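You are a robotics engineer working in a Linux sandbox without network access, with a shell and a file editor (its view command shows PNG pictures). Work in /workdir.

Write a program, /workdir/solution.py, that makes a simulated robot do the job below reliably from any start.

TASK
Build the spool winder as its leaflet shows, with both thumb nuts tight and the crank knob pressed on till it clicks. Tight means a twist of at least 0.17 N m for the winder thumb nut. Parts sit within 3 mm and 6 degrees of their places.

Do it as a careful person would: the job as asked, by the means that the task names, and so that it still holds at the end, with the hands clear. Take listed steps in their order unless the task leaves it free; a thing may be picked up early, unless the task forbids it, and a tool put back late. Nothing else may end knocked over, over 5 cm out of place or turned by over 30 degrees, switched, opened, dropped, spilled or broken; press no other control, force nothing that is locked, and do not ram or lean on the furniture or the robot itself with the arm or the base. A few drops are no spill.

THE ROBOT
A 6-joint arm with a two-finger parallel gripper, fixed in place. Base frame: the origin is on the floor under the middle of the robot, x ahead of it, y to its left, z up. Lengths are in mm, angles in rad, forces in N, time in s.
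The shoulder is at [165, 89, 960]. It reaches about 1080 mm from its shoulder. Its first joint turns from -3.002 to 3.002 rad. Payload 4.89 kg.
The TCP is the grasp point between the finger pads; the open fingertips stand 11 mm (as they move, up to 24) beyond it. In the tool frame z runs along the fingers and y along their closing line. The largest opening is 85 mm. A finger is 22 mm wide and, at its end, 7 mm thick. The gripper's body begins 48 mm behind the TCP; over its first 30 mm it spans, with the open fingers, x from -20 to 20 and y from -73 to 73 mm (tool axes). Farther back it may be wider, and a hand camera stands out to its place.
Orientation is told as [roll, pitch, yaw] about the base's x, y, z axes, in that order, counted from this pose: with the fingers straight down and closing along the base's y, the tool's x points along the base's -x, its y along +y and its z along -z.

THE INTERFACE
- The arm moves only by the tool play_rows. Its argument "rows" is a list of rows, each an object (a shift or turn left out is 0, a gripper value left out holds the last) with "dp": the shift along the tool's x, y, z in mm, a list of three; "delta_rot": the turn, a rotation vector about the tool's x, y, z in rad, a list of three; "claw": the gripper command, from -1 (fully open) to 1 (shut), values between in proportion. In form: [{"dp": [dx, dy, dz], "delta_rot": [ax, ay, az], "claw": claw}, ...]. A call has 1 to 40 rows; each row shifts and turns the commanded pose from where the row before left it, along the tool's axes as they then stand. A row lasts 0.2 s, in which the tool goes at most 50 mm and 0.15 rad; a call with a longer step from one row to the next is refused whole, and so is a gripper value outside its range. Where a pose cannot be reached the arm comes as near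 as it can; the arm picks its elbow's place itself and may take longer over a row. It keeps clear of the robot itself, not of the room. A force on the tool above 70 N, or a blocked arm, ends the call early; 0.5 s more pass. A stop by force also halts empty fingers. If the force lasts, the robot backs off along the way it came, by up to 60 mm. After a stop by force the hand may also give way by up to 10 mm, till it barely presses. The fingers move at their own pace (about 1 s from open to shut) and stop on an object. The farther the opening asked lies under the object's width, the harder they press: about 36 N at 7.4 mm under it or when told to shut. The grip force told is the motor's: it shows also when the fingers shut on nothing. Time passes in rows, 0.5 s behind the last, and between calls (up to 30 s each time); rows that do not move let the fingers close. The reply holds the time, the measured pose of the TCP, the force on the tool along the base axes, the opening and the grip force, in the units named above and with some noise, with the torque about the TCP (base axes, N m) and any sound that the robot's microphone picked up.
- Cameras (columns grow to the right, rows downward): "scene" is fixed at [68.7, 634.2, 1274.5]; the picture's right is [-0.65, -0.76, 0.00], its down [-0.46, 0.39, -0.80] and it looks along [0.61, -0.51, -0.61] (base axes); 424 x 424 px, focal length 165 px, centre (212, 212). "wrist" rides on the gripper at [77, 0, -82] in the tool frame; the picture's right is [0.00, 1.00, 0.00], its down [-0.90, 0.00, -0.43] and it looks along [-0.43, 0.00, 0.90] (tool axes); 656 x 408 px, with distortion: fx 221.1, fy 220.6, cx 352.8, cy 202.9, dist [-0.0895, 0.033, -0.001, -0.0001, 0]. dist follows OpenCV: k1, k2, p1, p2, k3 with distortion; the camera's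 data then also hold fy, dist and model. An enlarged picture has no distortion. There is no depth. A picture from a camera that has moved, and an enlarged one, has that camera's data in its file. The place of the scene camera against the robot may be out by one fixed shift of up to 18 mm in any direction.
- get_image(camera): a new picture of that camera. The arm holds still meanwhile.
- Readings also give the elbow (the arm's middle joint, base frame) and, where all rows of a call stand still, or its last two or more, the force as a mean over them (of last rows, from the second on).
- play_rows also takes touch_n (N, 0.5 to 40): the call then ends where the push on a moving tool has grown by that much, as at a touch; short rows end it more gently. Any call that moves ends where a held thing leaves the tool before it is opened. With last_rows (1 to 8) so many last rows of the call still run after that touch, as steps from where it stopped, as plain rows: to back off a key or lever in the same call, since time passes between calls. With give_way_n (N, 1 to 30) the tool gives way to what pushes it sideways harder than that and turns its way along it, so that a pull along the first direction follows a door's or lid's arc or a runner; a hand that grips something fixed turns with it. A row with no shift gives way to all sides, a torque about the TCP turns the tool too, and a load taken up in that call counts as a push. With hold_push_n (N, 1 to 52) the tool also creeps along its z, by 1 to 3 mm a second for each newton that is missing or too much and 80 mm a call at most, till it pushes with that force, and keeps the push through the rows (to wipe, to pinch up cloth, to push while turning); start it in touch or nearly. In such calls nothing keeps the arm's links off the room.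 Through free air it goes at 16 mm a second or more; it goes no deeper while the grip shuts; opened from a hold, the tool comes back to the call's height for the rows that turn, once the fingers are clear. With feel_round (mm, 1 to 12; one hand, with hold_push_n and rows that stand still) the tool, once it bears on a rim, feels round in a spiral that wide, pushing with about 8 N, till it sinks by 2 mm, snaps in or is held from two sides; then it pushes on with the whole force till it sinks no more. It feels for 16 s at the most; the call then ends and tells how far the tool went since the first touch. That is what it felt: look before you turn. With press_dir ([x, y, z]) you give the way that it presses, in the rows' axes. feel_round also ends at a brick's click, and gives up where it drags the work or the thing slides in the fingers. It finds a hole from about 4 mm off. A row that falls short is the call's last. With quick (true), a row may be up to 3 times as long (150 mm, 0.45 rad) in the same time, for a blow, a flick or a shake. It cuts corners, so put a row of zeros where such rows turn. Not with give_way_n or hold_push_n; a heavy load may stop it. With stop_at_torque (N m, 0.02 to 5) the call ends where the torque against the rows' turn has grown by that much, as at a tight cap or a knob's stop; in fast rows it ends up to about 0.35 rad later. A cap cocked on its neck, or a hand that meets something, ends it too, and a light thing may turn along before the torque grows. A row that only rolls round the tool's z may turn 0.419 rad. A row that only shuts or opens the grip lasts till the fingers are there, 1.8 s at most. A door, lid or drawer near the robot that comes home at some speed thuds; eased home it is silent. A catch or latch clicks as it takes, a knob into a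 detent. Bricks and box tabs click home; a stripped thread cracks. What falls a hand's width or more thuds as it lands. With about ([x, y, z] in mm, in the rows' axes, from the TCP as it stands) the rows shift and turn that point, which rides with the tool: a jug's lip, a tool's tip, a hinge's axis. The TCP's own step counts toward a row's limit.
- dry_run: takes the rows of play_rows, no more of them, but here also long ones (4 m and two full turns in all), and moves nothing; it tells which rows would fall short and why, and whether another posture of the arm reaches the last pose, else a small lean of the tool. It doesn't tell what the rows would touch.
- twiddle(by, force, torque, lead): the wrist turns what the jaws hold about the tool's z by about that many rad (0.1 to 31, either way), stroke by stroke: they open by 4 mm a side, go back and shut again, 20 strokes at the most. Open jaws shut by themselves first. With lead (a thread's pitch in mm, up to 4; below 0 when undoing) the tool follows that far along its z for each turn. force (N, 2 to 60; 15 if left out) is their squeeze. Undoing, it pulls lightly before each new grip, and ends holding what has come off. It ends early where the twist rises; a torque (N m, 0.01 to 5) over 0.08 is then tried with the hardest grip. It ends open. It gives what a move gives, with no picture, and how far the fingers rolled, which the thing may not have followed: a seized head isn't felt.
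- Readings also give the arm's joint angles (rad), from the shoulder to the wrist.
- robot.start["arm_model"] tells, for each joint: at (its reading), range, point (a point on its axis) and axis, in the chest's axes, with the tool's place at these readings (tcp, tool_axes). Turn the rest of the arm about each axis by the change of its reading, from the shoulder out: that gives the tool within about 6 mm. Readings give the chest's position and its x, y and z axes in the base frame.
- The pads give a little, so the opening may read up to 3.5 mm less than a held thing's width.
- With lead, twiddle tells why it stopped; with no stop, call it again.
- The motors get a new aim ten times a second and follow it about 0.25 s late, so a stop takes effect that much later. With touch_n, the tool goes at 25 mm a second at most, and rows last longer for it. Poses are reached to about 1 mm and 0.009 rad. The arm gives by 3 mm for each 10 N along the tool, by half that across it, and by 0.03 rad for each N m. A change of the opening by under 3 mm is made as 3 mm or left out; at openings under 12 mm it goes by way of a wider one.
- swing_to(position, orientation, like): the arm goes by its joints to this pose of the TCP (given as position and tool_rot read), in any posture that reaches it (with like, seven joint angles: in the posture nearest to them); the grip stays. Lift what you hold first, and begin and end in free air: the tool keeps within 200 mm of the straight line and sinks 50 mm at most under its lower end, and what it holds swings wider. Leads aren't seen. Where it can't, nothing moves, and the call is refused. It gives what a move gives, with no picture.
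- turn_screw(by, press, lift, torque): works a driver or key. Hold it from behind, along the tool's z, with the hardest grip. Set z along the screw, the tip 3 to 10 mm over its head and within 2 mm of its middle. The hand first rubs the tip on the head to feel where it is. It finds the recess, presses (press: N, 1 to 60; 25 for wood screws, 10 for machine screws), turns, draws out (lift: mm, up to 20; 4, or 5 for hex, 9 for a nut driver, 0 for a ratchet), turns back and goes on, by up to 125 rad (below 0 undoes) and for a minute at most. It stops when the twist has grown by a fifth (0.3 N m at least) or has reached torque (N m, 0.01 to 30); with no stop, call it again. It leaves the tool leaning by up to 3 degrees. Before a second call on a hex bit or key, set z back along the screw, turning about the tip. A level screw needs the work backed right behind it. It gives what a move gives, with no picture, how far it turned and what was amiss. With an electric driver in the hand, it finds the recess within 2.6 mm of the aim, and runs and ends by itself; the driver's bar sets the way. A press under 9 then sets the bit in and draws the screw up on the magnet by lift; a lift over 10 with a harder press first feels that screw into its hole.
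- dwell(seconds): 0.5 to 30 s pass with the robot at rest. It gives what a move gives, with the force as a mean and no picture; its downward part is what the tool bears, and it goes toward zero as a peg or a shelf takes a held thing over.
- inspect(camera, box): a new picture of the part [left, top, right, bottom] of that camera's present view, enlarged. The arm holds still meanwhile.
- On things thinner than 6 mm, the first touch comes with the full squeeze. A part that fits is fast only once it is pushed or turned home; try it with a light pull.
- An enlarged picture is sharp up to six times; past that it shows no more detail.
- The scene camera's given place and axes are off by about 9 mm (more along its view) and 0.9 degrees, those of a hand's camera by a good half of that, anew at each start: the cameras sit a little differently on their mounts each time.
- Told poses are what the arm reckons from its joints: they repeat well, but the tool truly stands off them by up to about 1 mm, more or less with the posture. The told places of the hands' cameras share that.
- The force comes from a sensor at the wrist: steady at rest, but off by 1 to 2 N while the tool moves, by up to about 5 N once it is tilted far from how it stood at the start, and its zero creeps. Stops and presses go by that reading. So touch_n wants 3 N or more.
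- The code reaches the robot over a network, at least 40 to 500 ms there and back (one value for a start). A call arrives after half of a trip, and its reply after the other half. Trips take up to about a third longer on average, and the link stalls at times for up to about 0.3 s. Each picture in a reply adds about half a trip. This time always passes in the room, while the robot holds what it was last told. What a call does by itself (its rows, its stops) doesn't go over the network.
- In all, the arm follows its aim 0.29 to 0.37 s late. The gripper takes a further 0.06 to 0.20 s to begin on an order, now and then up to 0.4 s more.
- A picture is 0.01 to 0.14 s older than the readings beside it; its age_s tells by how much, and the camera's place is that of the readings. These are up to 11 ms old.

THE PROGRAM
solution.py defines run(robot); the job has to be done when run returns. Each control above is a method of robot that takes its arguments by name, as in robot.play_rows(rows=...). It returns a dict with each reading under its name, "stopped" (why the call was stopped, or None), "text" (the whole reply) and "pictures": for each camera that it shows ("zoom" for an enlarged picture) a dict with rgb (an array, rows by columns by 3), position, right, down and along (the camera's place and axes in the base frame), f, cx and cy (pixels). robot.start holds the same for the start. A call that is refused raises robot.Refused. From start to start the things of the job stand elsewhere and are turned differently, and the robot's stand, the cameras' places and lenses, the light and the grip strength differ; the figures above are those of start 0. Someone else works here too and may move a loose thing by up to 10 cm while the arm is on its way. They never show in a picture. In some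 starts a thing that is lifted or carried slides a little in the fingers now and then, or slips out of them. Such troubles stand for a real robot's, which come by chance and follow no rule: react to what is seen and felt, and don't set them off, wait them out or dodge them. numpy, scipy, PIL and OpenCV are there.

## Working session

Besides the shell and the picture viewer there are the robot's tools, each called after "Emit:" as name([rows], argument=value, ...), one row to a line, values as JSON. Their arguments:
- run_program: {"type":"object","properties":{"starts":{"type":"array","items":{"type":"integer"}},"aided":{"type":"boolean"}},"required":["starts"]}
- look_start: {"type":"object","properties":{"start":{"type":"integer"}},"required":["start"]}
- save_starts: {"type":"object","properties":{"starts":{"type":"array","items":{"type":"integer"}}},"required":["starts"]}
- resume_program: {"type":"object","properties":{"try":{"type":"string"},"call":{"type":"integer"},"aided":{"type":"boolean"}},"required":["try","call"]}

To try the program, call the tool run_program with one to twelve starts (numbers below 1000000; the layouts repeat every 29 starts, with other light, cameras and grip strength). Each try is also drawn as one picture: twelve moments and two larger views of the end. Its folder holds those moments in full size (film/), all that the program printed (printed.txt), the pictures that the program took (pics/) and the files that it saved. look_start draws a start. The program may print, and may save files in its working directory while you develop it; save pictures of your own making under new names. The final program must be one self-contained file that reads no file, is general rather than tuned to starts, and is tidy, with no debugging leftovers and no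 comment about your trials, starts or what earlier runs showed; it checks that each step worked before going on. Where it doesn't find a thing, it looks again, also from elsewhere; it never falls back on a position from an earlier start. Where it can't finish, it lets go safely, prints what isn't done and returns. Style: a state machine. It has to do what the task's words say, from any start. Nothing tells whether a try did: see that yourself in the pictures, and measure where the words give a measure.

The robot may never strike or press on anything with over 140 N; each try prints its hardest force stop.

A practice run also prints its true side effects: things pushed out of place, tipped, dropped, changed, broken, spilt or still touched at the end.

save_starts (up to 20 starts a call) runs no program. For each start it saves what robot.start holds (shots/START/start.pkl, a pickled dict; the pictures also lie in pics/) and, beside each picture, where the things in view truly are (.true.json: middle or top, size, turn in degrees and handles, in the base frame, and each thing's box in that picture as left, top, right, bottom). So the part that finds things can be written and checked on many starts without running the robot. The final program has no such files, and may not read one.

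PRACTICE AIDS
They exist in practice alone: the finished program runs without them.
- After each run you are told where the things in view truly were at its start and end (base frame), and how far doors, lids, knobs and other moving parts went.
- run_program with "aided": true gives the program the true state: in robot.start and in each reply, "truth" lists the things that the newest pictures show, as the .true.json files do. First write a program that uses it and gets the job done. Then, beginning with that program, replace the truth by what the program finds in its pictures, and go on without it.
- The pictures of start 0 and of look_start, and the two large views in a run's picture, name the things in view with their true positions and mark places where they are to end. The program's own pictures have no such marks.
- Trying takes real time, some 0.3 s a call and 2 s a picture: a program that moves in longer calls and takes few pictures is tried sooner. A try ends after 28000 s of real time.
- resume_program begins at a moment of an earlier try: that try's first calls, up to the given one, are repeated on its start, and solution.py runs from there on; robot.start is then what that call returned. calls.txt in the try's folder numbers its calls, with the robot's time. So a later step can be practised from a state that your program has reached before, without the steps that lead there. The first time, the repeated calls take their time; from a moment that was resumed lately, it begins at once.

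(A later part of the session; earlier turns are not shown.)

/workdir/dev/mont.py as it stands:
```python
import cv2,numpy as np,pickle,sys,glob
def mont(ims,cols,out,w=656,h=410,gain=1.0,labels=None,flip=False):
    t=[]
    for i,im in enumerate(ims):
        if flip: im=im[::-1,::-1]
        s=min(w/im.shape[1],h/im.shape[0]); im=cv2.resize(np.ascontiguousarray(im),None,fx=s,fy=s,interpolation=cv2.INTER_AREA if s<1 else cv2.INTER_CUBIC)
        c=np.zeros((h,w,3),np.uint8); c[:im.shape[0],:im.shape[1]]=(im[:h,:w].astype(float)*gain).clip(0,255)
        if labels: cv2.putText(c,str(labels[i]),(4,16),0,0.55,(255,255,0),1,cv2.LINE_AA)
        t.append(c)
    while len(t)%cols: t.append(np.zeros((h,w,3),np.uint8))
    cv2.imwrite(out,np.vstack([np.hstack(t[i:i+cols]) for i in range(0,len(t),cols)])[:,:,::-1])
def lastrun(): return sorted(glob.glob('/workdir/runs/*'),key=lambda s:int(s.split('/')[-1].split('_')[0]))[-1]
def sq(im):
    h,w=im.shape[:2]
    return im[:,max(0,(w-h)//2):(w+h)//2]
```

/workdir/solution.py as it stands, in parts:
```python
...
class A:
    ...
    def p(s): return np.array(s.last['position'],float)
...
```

```bash
cd /workdir
cat > dev/p1_core.py <<'EOF'
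"""Builds the spool winder as its leaflet shows.

Lengths are in mm and angles in rad. A pose is a position and a rotation matrix in the base
frame. The kit frame has its origin on the base plate's top, midway between the two studs,
with x along the row of axles, y away from the robot and z up.
"""
from dataclasses import dataclass, field

import cv2
import numpy as np
from scipy import ndimage
from scipy.optimize import least_squares
from scipy.spatial.transform import Rotation

# ----------------------------------------------------------------------------- geometry

UP = np.array([0.0, 0.0, 1.0])
TOOL_DOWN = np.diag([-1.0, 1.0, -1.0])


def vec(*values):
    return np.array(values, float)


def norm(v):
    return float(np.linalg.norm(v))


def unit(v):
    return v / max(norm(v), 1e-12)


def wrap(angle, period=2 * np.pi):
    return (angle + period / 2) % period - period / 2


def turn(rotvec):
    return cv2.Rodrigues(np.array(rotvec, float))[0]


def rotvec_of(matrix):
    return Rotation.from_matrix(matrix).as_rotvec()


def heading(angle):
    return vec(np.cos(angle), np.sin(angle), 0.0)


def bearing(v):
    return float(np.arctan2(v[1], v[0]))


def angle_between(a, b):
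    return float(np.arctan2(norm(np.cross(a, b)), np.dot(a, b)))


def swing_between(a, b):
    """The shortest rotation vector that takes direction a to direction b."""
    normal = np.cross(a, b)
    if norm(normal) < 1e-9:
        normal = np.cross(a, vec(0.6, 0.8, 0.0))
    return unit(normal) * angle_between(a, b)


def frame_along(axis):
    """A rotation whose z is the given direction."""
    return turn(swing_between(UP, axis))


def tool_rotation(yaw, lean=0.0):
    """Fingers down, the camera looking towards yaw; lean swings the tips that way."""
    return turn(UP * yaw) @ turn([0.0, -lean, 0.0]) @ TOOL_DOWN


@dataclass
class Pose:
    p: np.ndarray
    R: np.ndarray

    def __matmul__(self, other):
        return Pose(self.p + self.R @ other.p, self.R @ other.R)

    def inverse(self):
        return Pose(-self.R.T @ self.p, self.R.T)

    def apply(self, points):
        return np.asarray(points, float) @ self.R.T + self.p

    def shifted(self, by):
        return Pose(self.p + by, self.R)

    def turned(self, rotvec, about):
        R = turn(rotvec)
        return Pose(about + R @ (self.p - about), R @ self.R)

    @property
    def axis(self):
        return self.R[:, 2]


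class Setback(Exception):
    """A step did not work; the message says what was seen or felt."""


# ----------------------------------------------------------------------------- the arm

MAX_OPENING = 85.0
CAMERA_IN_TOOL = Pose(vec(77.0, 0.0, -82.0),
                      np.array([[0.0, -0.9028, -0.43], [1.0, 0.0, 0.0], [0.0, -0.43, 0.9028]]))
CAMERA_LEAN = 0.4445


def fingertip(opening):
    """How far the fingertips stand beyond the TCP at this opening."""
    return float(np.sqrt(57.5 ** 2 - (opening / 2 - 5.7) ** 2) - 33.0)


class Kinematics:
    """Reach and wrist limits of the arm, from the model that the robot gives."""

    def __init__(self, start):
        model = start["arm_model"]
        point, side = np.array(model["point"]), np.array(model["axis"][1])

        def in_plane(v):
            return norm(v - side * (v @ side))

        self.origin = np.array(start["chest position"]) + point[0]
        self.upper = in_plane(point[3] - point[1])
        self.fore = in_plane(point[4] - point[3])
        self.fore_offset = (point[4] - point[0]) @ side
        self.offset = (point[5] - point[0]) @ side
        self.link = abs((point[6] - point[5]) @ np.array(model["axis"][5]))
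        self.hand = abs((np.array(model["tcp"]) - point[5]) @ np.array(model["axis"][6]))
        self.roll_limit = model["range"][6][1]

    def azimuth(self, point):
        return bearing(point - self.origin)

    def solve(self, pose):
        """The spare reach, the wrist's roll and balls that enclose the wrist and forearm."""
        wrist = pose.p - self.hand * pose.axis - self.origin
        radius = max(norm(wrist[:2]), self.offset + 1.0)
        out = heading(bearing(wrist) - np.arcsin(self.offset / radius))
        side = np.cross(UP, out)
        link = unit(np.cross(pose.axis, side))
        front = -pose.R[:, 0]
        roll = np.arctan2(np.cross(link, front) @ pose.axis, front @ link)
        knuckle = wrist - self.link * link
        end = knuckle - side * (self.offset - self.fore_offset)
        span = np.hypot(end @ out, end[2])
        spare = min(self.upper + self.fore - 12.0 - span, span - 170.0)
        if abs(pose.axis @ side) > 0.85 or end @ out < 120.0:
            spare = min(spare, -1.0)
        cosine = (self.upper ** 2 + span ** 2 - self.fore ** 2) / (2 * self.upper * span)
        rise = np.arctan2(end[2], end @ out) + np.arccos(np.clip(cosine, -1.0, 1.0))
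        elbow = self.upper * (out * np.cos(rise) + UP * np.sin(rise)) + side * self.fore_offset
        balls = [wrist, wrist + 55 * link, knuckle, knuckle - 55 * link, (knuckle + end) / 2,
                 end - side * 30] + [end + (elbow - end) * k for k in (0.0, 0.2, 0.4, 0.6)]
        return spare, float(roll), np.array(balls) + self.origin

    def allows(self, pose, roll_margin=0.15):
        spare, roll, _ = self.solve(pose)
        return spare > 0 and abs(roll) < self.roll_limit - roll_margin


class Arm:
    """Moves the tool in the base frame and keeps track of the commanded pose."""

    def __init__(self, robot):
        self.robot = robot
        self.kin = Kinematics(robot.start)
        self.reply = robot.start
        self.aim = self.pose

    @property
    def pose(self):
        angles = Rotation.from_euler("xyz", self.reply["tool_rot"])
        return Pose(np.array(self.reply["position"], float), angles.as_matrix() @ TOOL_DOWN)

    @property
    def opening(self):
        return float(self.reply["opening"])

    @property
    def force(self):
        return np.array(self.reply.get("mean force", self.reply["force"]), float)

    def heard(self, word):
        return word in self.reply["text"]

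    def line(self, start, goal, step, turn_step=0.12):
        """Poses along a straight line, without the start."""
        rotvec = rotvec_of(goal.R @ start.R.T)
        count = int(max(1, np.ceil(norm(goal.p - start.p) / step), np.ceil(norm(rotvec) / turn_step)))
        return [Pose(start.p + (goal.p - start.p) * k / count, turn(rotvec * k / count) @ start.R)
                for k in range(1, count + 1)]

    def arc(self, start, goal, step=40.0):
        """Poses round the first joint, turning the wrist the way that its limits allow."""
        def coordinates(pose):
            swing = swing_between(-UP, pose.axis)
            azimuth = self.kin.azimuth(pose.p)
            roll = self.kin.solve(pose)[1]
            yaw = bearing(-(turn(-swing) @ pose.R)[:, 0])
            yaw = azimuth - roll + wrap(yaw - azimuth + roll)
            swing = turn(-UP * azimuth) @ swing
            return vec(azimuth, norm((pose.p - self.kin.origin)[:2]), pose.p[2], yaw, *swing[:2])

        def pose_at(c):
            swing = turn(UP * c[0]) @ vec(c[4], c[5], 0.0)
            place = self.kin.origin * vec(1, 1, 0) + heading(c[0]) * c[1] + UP * c[2]
            return Pose(place, turn(swing) @ tool_rotation(c[3]))

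        first, last = coordinates(start), coordinates(goal)
        count = 1
        while True:
            poses = [pose_at(first + (last - first) * k / count) for k in range(count + 1)]
            longest = max(max(norm(b.p - a.p) / step, norm(rotvec_of(b.R @ a.R.T)) / 0.13)
                          for a, b in zip(poses, poses[1:]))
            if longest <= 1.0:
                return poses[1:-1] + [goal]
            count = max(count + 1, int(count * longest))

    def follow(self, poses, opening=None, rest=0, **options):
        """Plays the poses as rows. Returns why the arm stopped early, or None."""
        poses = list(poses)
        poses += [poses[-1] if poses else self.aim] * rest
        for first in range(0, len(poses), 40):
            chunk = [self.aim] + poses[first:first + 40]
            rows = [{"dp": (a.R.T @ (b.p - a.p)).tolist(), "delta_rot": rotvec_of(a.R.T @ b.R).tolist()}
                    for a, b in zip(chunk, chunk[1:])]
            if opening is not None:
                rows[0]["claw"] = float(np.clip(1 - 2 * opening / MAX_OPENING, -1, 1))
            self.reply = self.robot.play_rows(rows=rows, **options)
            self.aim = chunk[-1]
            if self.reply["stopped"]:
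                self.aim = self.pose
                return self.reply["stopped"]
        return None

    def move(self, goal, step=40.0, **options):
        return self.follow(self.line(self.aim, goal, step), **options)

    def set_opening(self, opening):
        self.follow([self.aim], opening=opening)


# ----------------------------------------------------------------------------- pictures

class Picture:
    """An undistorted picture with its camera's pose (x right, y down, z along the view)."""

    def __init__(self, data, mount_error):
        self.rgb = np.asarray(data["rgb"])
        self.f, self.centre = float(data["f"]), vec(data["cx"], data["cy"])
        axes = np.column_stack([data["right"], data["down"], data["along"]])
        self.told = Pose(np.array(data["position"], float), Rotation.from_matrix(axes).as_matrix())
        self.camera = self.told @ mount_error
        self.size = np.array(self.rgb.shape[1::-1])

    @property
    def tool(self):
        return self.told @ CAMERA_IN_TOOL.inverse()

    def project(self, points):
        q = (np.asarray(points, float) - self.camera.p) @ self.camera.R
        return self.centre + self.f * q[..., :2] / np.maximum(q[..., 2:], 1.0) - 0.5

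    def rays(self, pixels):
        xy = (np.asarray(pixels, float) + 0.5 - self.centre) / self.f
        return np.concatenate([xy, np.ones_like(xy[..., :1])], -1) @ self.camera.R.T

    def on_level(self, pixels, z):
        rays = self.rays(pixels)
        return self.camera.p + rays * (z - self.camera.p[2]) / np.minimum(rays[..., 2:], -1e-6)

    def scale_at(self, point):
        """Pixels per mm at this point."""
        return self.f / max((point - self.camera.p) @ self.camera.axis, 1.0)

    def contains(self, pixels, margin=2):
        return np.all((pixels > margin) & (pixels < self.size - 1 - margin), axis=-1)


class Eye:
    """The wrist camera."""

    def __init__(self, robot, arm):
        self.robot, self.arm = robot, arm
        self.lens = robot.start["pictures"]["wrist"]
        self.size = np.array(self.lens["rgb"].shape[1::-1])
        self.mount_error = Pose(np.zeros(3), np.eye(3))

    def raw_pixels(self, points, tool):
        camera = tool @ CAMERA_IN_TOOL @ self.mount_error
        q = (np.asarray(points, float) - camera.p) @ camera.R
        xy = np.clip(q[:, :2] / np.maximum(q[:, 2:], 1.0), -1.8, 1.8)
        r2 = (xy ** 2).sum(1, keepdims=True)
        k1, k2 = self.lens["dist"][:2]
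        return vec(self.lens["cx"], self.lens["cy"]) + self.lens["f"] * xy * (1 + k1 * r2 + k2 * r2 ** 2)

    def take(self, box):
        reply = self.robot.inspect(camera="wrist", box=[float(b) for b in box])
        return Picture(reply["pictures"]["zoom"], self.mount_error)

    def frame(self, points):
        """An enlarged picture that holds these points."""
        pixels = np.clip(self.raw_pixels(points, self.arm.pose), 0, self.size)
        middle = (pixels.min(0) + pixels.max(0)) / 2
        half = np.maximum((pixels.max(0) - pixels.min(0)) / 2, self.size / 12)
        middle = np.clip(middle, half, self.size - half)
        return self.take(np.r_[middle - half, middle + half])

    def close_up(self, point, radius):
        """An enlarged picture of the ball of this radius."""
        across = frame_along(unit(point - self.arm.pose.apply(CAMERA_IN_TOOL.p)))
        ring = [across @ heading(a) for a in np.arange(12) * np.pi / 6]
        return self.frame(point + radius * np.array(ring))

    @staticmethod
    def viewpoint(point, yaw, slant, distance, lean):
        """The tool pose whose camera sees the point from this slant off the vertical."""
        R = tool_rotation(yaw, lean)
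        sight = heading(yaw) * np.sin(slant) - UP * np.cos(slant)
        return Pose(point - sight * distance - R @ CAMERA_IN_TOOL.p, R)
EOF
cat > dev/devlib.py <<'EOF'

import pickle, time
class Rec:
    """dev wrapper: records zoom pictures and truth"""
    def __init__(s,robot):
        s.r=robot; s.start=robot.start; s.Refused=robot.Refused; s.shots=[]; s.tag=''; s.truth={}; s.note(robot.start); s.op=85; s.n=0
    def note(s,r):
        if r.get('truth'): s.last_truth=r['truth']
        for t in r.get('truth') or []:
            s.truth[(t['name'],tuple(t['centre']))]=t
    def __getattr__(s,n):
        f=getattr(s.r,n)
        def g(**kw):
            r=f(**kw); s.note(r); s.n+=1
            if 'opening' in r: s.op=r['opening']
            if n=='inspect':
                d=dict(r['pictures']['zoom']); d['rgb']=cv2.imencode('.jpg',d['rgb'],[1,95])[1]
                s.shots.append(dict(tag=s.tag,pic=d,op=s.op,truth=r.get('truth'),call=s.n))
            return r
        return g
    def save(s,**kw):
        pickle.dump(dict(shots=s.shots,truth=list(s.truth.values()),**kw),open('shots.pkl','wb'))
def show(arm,tag=''):
    l=arm.reply
    ex=[(k,v) for k,v in l.items() if k not in ('stopped', 'text', 'clock', 'position', 'tool_rot', 'force', 'ft_torque', 'opening', 'finger_force', 'joint angles', 'elbow', "joints allow a turn about the tool's z of", 'chest position', 'chest axes', 'truth', 'pictures','mean force') and not k.startswith('stopped')]
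    print(tag,l['position'],l['tool_rot'],'F',np.round(arm.force,1),'T',l['ft_torque'],'op',l['opening'],l['finger_force'],'t',l['clock'],(l['stopped'] or '')[:150],ex or '')
def true_board(robot):
    b=[t for t in robot.start['truth'] if t['name']=='gear bridge'][0]
    y=np.radians(b['yaw']); R=turn(UP*y)
    return Pose(vec(*b['centre'][:2],749)+R@vec(2,95.5,0),R),y
EOF
cat dev/p1_core.py dev/devlib.py > solution.py; cat >> solution.py <<'EOF'
def run(robot):
    rec=Rec(robot); arm=Arm(rec); eye=Eye(rec,arm); kin=arm.kin
    B,y=true_board(robot); fy=y+np.pi/2
    def go(pose):
        if not kin.allows(pose): print('unreach',rec.tag,kin.solve(pose)[:2])
        st=arm.follow(arm.arc(arm.aim,pose),rest=1)
        if st or norm(arm.pose.p-pose.p)>2: print('short',rec.tag,st,arm.pose.p-pose.p); arm.aim=arm.pose
    az=kin.azimuth(arm.pose.p)
    rec.tag='find'
    for a in (az,0.6):
        go(Pose(kin.origin*vec(1,1,0)+heading(a)*480+UP*1130,tool_rotation(a))); eye.take([0,0,656,408])
    rec.tag='plate0'
    P=B.apply([-1,30,14])
    go(eye.viewpoint(P-B.R[:,1]*50,fy,0.1,380,0)); eye.frame(B.apply([[-200,-140,14],[200,-140,14],[-200,130,14],[200,130,14]]))
    rec.tag='calib'
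    for dy,sl,d,le in ((0,0.0,200,-0.2),(0,0.6,260,0.3),(-1.3,0.3,200,0),(1.3,0.3,200,0),(0.7,0.5,300,0.15),(-0.7,0.5,300,0.15),(0,0.35,160,0)):
        go(eye.viewpoint(P+B.R[:,1]*15,fy+dy,sl,d,le)); eye.frame(B.apply([[-100,5,14],[100,5,14],[-100,100,14],[100,100,14]]))
    rec.tag='tile'
    for u in (-320,0,310):
        for v,sl,le in ((-70,0.05,0.0),(175,0.3,0.3)):
            c=B.apply([u,v,0]); go(eye.viewpoint(c,fy,sl,380,le))
            eye.frame(B.apply([[u+a,v+b,0] for a in (-200,0,200) for b in (-150,150)]))
    rec.save(B=(B.p,B.R))
EOF
```

```text
(no output)
```

Emit:
run_program(starts=[3,4,5], aided=true)

```text
start 3: the program ran to its end; ended at 43 s after 32 calls; force stops 0; side effects: none; picture: runs/009_start3/film.png
truly, at the start (base frame, mm): steel axle middle [806.0, 171.0, 776.0], turned -45.0 degrees; steel axle middle [836.0, 141.0, 776.0], turned -45.0 degrees; gear spacer middle [640.0, 371.0, 755.0], turned -108.0 degrees; gear spacer middle [879.0, 20.0, 755.0], turned 174.0 degrees; bridge pillar middle [699.0, -151.0, 766.0], turned -129.0 degrees; crank gear middle [380.0, 566.0, 779.0], turned 53.0 degrees; double gear middle [256.0, 498.0, 761.0], turned 110.0 degrees; idler gear middle [494.0, 459.0, 759.0], turned 0.0 degrees; spindle gear middle [308.0, 359.0, 773.0], turned 36.0 degrees; gear bridge middle [497.0, 155.0, 764.0], turned -45.0 degrees; winder crank middle [702.0, 317.0, 763.0], turned -168.0 degrees; spool hub middle [706.0, -46.0, 780.0], turned 32.0 degrees; guide post middle [925.0, 52.0, 810.0], turned -45.0 degrees; guide roller middle [909.0, 218.0, 748.0], turned -15.0 degrees; winder thumb nut middle [762.0, 277.0, 749.0], turned 131.0 degrees; winder thumb nut middle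 [420.0, 115.0, 751.0], turned -152.0 degrees
truly, at the end (base frame, mm): steel axle middle [806.0, 171.0, 776.0], turned -45.0 degrees; steel axle middle [836.0, 141.0, 776.0], turned -45.0 degrees; steel axle middle [865.0, 112.0, 776.0], turned -45.0 degrees; steel axle middle [895.0, 82.0, 776.0], turned -45.0 degrees; gear spacer middle [640.0, 371.0, 755.0], turned -108.0 degrees; gear spacer middle [879.0, 20.0, 755.0], turned 174.0 degrees; bridge pillar middle [968.0, 89.0, 749.0], turned 135.0 degrees; crank gear middle [380.0, 566.0, 779.0], turned 53.0 degrees; double gear middle [256.0, 498.0, 761.0], turned 110.0 degrees; idler gear middle [494.0, 459.0, 759.0], turned 0.0 degrees; spindle gear middle [308.0, 359.0, 773.0], turned 36.0 degrees; gear bridge middle [497.0, 155.0, 764.0], turned -45.0 degrees; winder crank middle [702.0, 317.0, 763.0], turned -168.0 degrees; spool hub middle [706.0, -46.0, 780.0], turned 32.0 degrees; guide post middle [925.0, 52.0, 810.0], turned -45.0 degrees; guide roller middle [909.0, 218.0, 748.0], turned -15.0 degrees

start 4: the program ran to its end; ended at 49 s after 32 calls; force stops 0; side effects: none; picture: runs/009_start4/film.png
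truly, at the start (base frame, mm): steel axle middle [675.0, 691.0, 776.0], turned 0.0 degrees; gear spacer middle [391.0, 684.0, 755.0], turned 49.0 degrees; gear spacer middle [514.0, 389.0, 755.0], turned -155.0 degrees; bridge pillar middle [695.0, 743.0, 749.0], turned -1.0 degrees; bridge pillar middle [723.0, 556.0, 766.0], turned 69.0 degrees; crank gear middle [-6.0, 632.0, 779.0], turned 18.0 degrees; double gear middle [44.0, 502.0, 765.0], turned 0.0 degrees; idler gear middle [96.0, 685.0, 759.0], turned -145.0 degrees; spindle gear middle [-42.0, 466.0, 773.0], turned 90.0 degrees; gear bridge middle [342.0, 461.0, 764.0], turned 0.0 degrees; winder crank middle [602.0, 478.0, 763.0], turned -79.0 degrees; spool hub middle [608.0, 567.0, 780.0], turned 2.0 degrees; guide post middle [717.0, 691.0, 810.0], turned 0.0 degrees; guide roller middle [720.0, 377.0, 753.0], turned 145.0 degrees; winder thumb nut middle [283.0, 749.0, 747.0], turned -22.0 degrees; winder thumb nut middle [682.0, 578.0, 756.0], turned 5.0 degrees
truly, at the end (base frame, mm): steel axle middle [549.0, 691.0, 776.0], turned 0.0 degrees; steel axle middle [591.0, 691.0, 776.0], turned 0.0 degrees; steel axle middle [633.0, 691.0, 776.0], turned 0.0 degrees; steel axle middle [675.0, 691.0, 776.0], turned 0.0 degrees; gear spacer middle [391.0, 684.0, 755.0], turned 49.0 degrees; bridge pillar middle [695.0, 743.0, 749.0], turned -1.0 degrees; bridge pillar middle [723.0, 556.0, 766.0], turned 69.0 degrees; crank gear middle [-6.0, 632.0, 779.0], turned 18.0 degrees; double gear middle [44.0, 502.0, 765.0], turned 0.0 degrees; idler gear middle [96.0, 685.0, 759.0], turned -145.0 degrees; spindle gear middle [-42.0, 466.0, 773.0], turned 90.0 degrees; gear bridge middle [342.0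, 461.0, 764.0], turned 0.0 degrees; winder crank middle [602.0, 478.0, 763.0], turned -79.0 degrees; spool hub middle [608.0, 567.0, 780.0], turned 2.0 degrees; guide post middle [717.0, 691.0, 810.0], turned 0.0 degrees; guide roller middle [720.0, 377.0, 753.0], turned 145.0 degrees
unreach tile (np.float64(-23.2827415661244), -0.8748112095984554)
short tile None [  0.         -24.39588808  -2.44532967]

start 5: the program ran to its end; ended at 52 s after 32 calls; force stops 0; side effects: none; picture: runs/009_start5/film.png
truly, at the start (base frame, mm): steel axle middle [912.0, 136.0, 776.0], turned -45.0 degrees; gear spacer middle [956.0, 182.0, 746.0], turned 2.0 degrees; gear spacer middle [740.0, -109.0, 755.0], turned -179.0 degrees; bridge pillar middle [1009.0, 113.0, 749.0], turned -42.0 degrees; crank gear middle [473.0, 514.0, 779.0], turned 18.0 degrees; double gear middle [351.0, 416.0, 765.0], turned -134.0 degrees; idler gear middle [462.0, 332.0, 759.0], turned -103.0 degrees; spindle gear middle [535.0, 365.0, 773.0], turned 40.0 degrees; gear bridge middle [603.0, 119.0, 764.0], turned -45.0 degrees; winder crank middle [797.0, -27.0, 763.0], turned 56.0 degrees; spool hub middle [849.0, -112.0, 780.0], turned -45.0 degrees; guide post middle [1031.0, 17.0, 810.0], turned -45.0 degrees; guide roller middle [619.0, -14.0, 753.0], turned -90.0 degrees; winder thumb nut middle [868.0, 242.0, 749.0], turned 9.0 degrees; winder base middle [701.0, 216.0, 786.0], turned -45.0 degrees; winder kit board middle [672.0, 185.0, 751.0], turned -45.0 degrees
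truly, at the end (base frame, mm): steel axle middle [912.0, 136.0, 776.0], turned -45.0 degrees; steel axle middle [942.0, 106.0, 776.0], turned -45.0 degrees; steel axle middle [972.0, 76.0, 776.0], turned -45.0 degrees; steel axle middle [1001.0, 47.0, 776.0], turned -45.0 degrees; gear spacer middle [956.0, 182.0, 746.0], turned 2.0 degrees; bridge pillar middle [1009.0, 113.0, 749.0], turned -42.0 degrees; bridge pillar middle [1103.0, 134.0, 757.0], turned 124.0 degrees; crank gear middle [473.0, 514.0, 779.0], turned 18.0 degrees; double gear middle [351.0, 416.0, 765.0], turned -134.0 degrees; idler gear middle [462.0, 332.0, 759.0], turned -103.0 degrees; spindle gear middle [535.0, 365.0, 773.0], turned 40.0 degrees; gear bridge middle [603.0, 119.0, 764.0], turned -45.0 degrees; winder crank middle [797.0, -27.0, 763.0], turned 56.0 degrees; spool hub middle [849.0, -112.0, 780.0], turned -45.0 degrees; guide post middle [1031.0, 17.0, 810.0], turned -45.0 degrees; winder thumb nut middle [868.0, 242.0, 749.0], turned 9.0 degrees
unreach tile (np.float64(-40.0107388405188), -0.8810762503622952)
short tile None [-49.03374415 -52.59911269  -4.54532967]
```

```bash
cd /workdir; cat >> dev/mont.py <<'EOF'
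def load(run):
    if isinstance(run,int): run=glob.glob('/workdir/runs/%03d_*'%run)[0]
    D=pickle.load(open(run+'/shots.pkl','rb'))
    for s in D['shots']: s['pic']['rgb']=cv2.imdecode(s['pic']['rgb'],1)
    return D
EOF
python3 -c "
import sys; sys.path.insert(0,'dev')
from mont import *
S=load(lastrun())['shots']
print([s['pic']['rgb'].shape for s in S])
mont([s['pic']['rgb'] for s in S],4,'tmp/a.png',492,308,1.0,flip=True)
"
```

```text
[(412, 656, 3), (412, 656, 3), (412, 656, 3), (412, 656, 3), (412, 656, 3), (412, 656, 3), (412, 656, 3), (412, 656, 3), (412, 656, 3), (412, 656, 3), (412, 656, 3), (412, 656, 3), (412, 656, 3), (412, 656, 3), (412, 656, 3), (412, 656, 3)]
```

View /workdir/tmp/a.png

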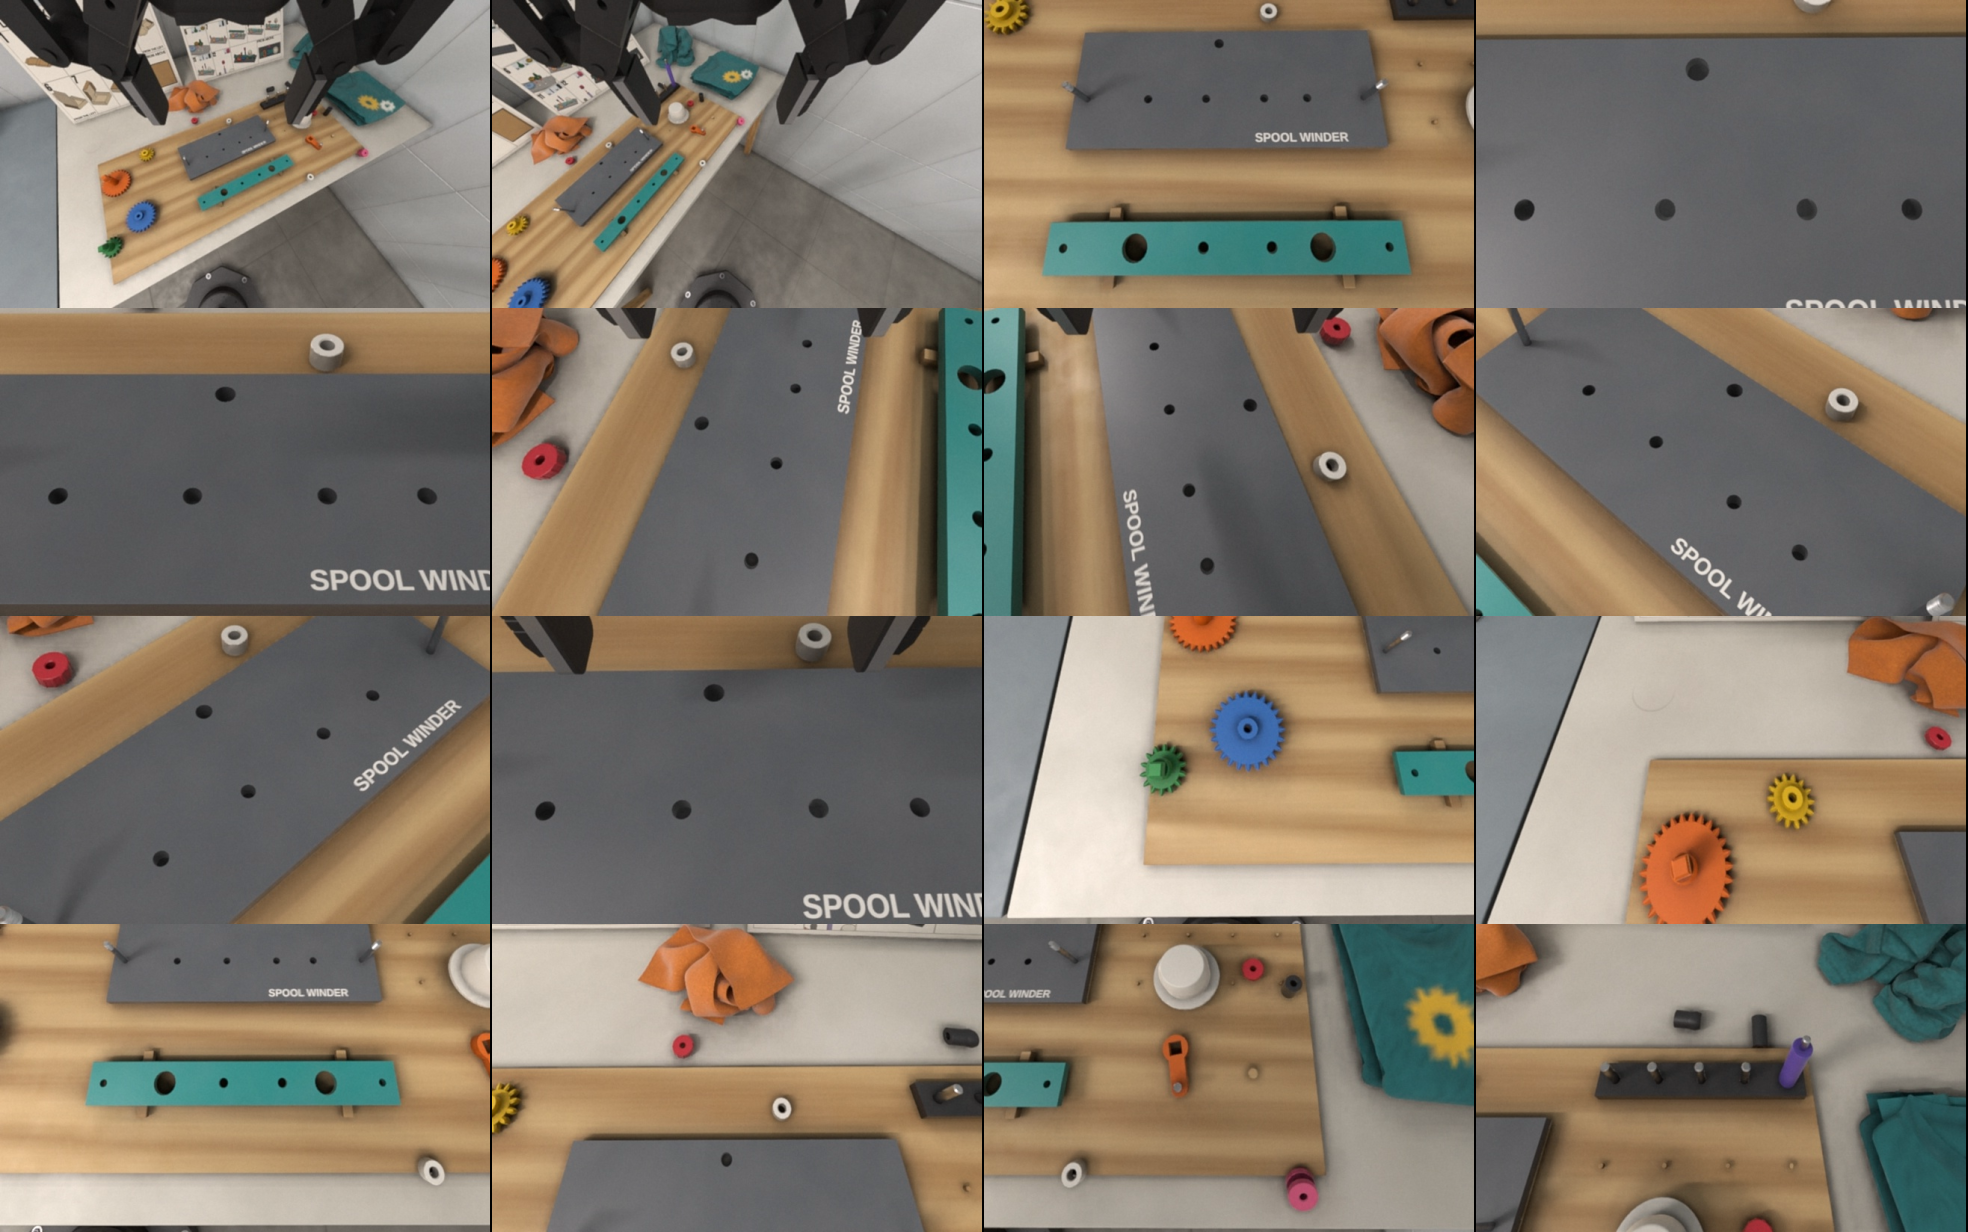

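```bash
cd /workdir; cat > dev/ba0.py <<'EOF'
import sys; sys.path.insert(0,'dev')
from mont import *
from p1_core import *
I=Pose(np.zeros(3),np.eye(3))
H0=np.array([[-78,0],[-18,0],[39,0],[81,0],[-5,55.]])
def hole_centre(pic,P,r=4.3):
    # radial edge search on plane
    c=P.copy()
    g=cv2.GaussianBlur(pic.rgb.astype(np.float32).mean(2),(0,0),0.8)
    s=np.arange(-12,12,0.2); X,Y=np.meshgrid(s,s)
    W=P+np.stack([X,Y,0*X],-1); q=pic.project(W).astype(np.float32)
    if not pic.contains(pic.project(P),15): return None
    o=cv2.remap(g,q[...,0],q[...,1],1,borderMode=1)
    sm=cv2.GaussianBlur(o,(0,0),12); i,j=np.unravel_index(np.argmin(sm),sm.shape); c=W[i,j]
    for it in range(3):
        a=np.arange(48)*np.pi/24; rr=np.arange(2.5,7,0.05)
        D=np.stack([np.cos(a),np.sin(a),0*a],-1)
        q=pic.project(c+D[:,None]*rr[None,:,None]).astype(np.float32)
        pr=cv2.remap(g,q[...,0],q[...,1],1); gr=ndimage.gaussian_filter1d(pr,3,axis=1,order=1)
        e=rr[gr.argmax(1)]
        f=least_squares(lambda x:D[:,:2]@x[:2]+x[2]-e,[0,0,4.3],loss='cauchy',f_scale=0.1)
        c=c+np.r_[f.x[:2],0]
    return pic.project(c),f.x[2],np.median(abs(f.fun))
for run in sorted(glob.glob('runs/009_*')):
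    D=load(run); B=Pose(*D['B']); K=Pose(B.apply([-1,30,14]),B.R)
    pics=[Picture(s['pic'],I) for s in D['shots'] if s['tag'] in('calib',)]
    obs=[];rad=[]
    for i,p in enumerate(pics):
        for j,h in enumerate(H0):
            r=hole_centre(p,K.apply([*h,0]))
            if r and r[2]<0.15: obs.append((i,j,r[0])); rad.append((j,r[1]))
    rad=np.array(rad)
    def res(x,usef=True):
        me=Pose(x[:3],turn(x[3:6])); H=x[6:21].reshape(5,3); out=[]
        for i,j,q in obs:
            p=pics[i]; p.camera=p.told@me; P=K.apply(H[j]); pr=p.project(P); pr=p.centre+(pr-p.centre)*(1+x[21]*usef)
            out+=list((pr-q)/p.scale_at(P))
        return np.array(out+[x[21]*(1-usef)])
    for usef in (True,False):
        x0=np.r_[np.zeros(6),np.c_[H0,np.zeros(5)].ravel(),0]
        f=least_squares(res,x0,args=(usef,))
        H=f.x[6:21].reshape(5,3)
        print(run,len(obs),'rms',np.sqrt(np.mean(f.fun**2)).round(3),'me',f.x[:3].round(2),np.degrees(f.x[3:6]).round(2),'f',f.x[21].round(4))
    print((H-H[0]).round(2).tolist(),H[0].round(2),[rad[rad[:,0]==j,1].mean().round(2) for j in range(5)])
EOF
python3 dev/ba0.py
```

```text
runs/009_start3 35 rms 0.062 me [ 3.28  1.78 -2.14] [-0.28  0.1   0.27] f 0.0004
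runs/009_start3 35 rms 0.062 me [ 3.28  1.78 -2.12] [-0.28  0.1   0.27] f 0.0
[[0.0, 0.0, 0.0], [57.27, 0.06, 0.08], [114.54, 0.15, -0.02], [156.86, 0.24, -0.1], [69.9, 58.03, 0.07]] [-77.92  -1.47   2.37] [np.float64(4.01), np.float64(4.02), np.float64(4.02), np.float64(4.04), np.float64(5.02)]
runs/009_start4 35 rms 0.133 me [-4.24 -0.42  3.2 ] [-0.44  0.35  0.38] f 0.0047
runs/009_start4 35 rms 0.136 me [-4.25 -0.38  3.34] [-0.46  0.35  0.39] f 0.0
[[0.0, 0.0, 0.0], [57.31, -0.17, 0.05], [114.59, -0.29, -0.03], [156.88, -0.37, -0.07], [70.16, 57.78, 0.17]] [-77.05  -1.11   3.54] [np.float64(4.08), np.float64(4.1), np.float64(4.13), np.float64(4.13), np.float64(5.13)]
runs/009_start5 35 rms 0.078 me [ 3.1   1.91 -7.88] [-0.22 -0.06 -0.17] f -0.0014
runs/009_start5 35 rms 0.079 me [ 3.1   1.9  -7.94] [-0.21 -0.06 -0.17] f 0.0
[[0.0, 0.0, 0.0], [57.34, 0.02, 0.11], [114.65, 0.04, 0.12], [156.96, 0.07, 0.07], [70.03, 58.02, 0.21]] [-77.04  -0.77   2.55] [np.float64(3.88), np.float64(3.89), np.float64(3.9), np.float64(3.9), np.float64(4.87)]
```

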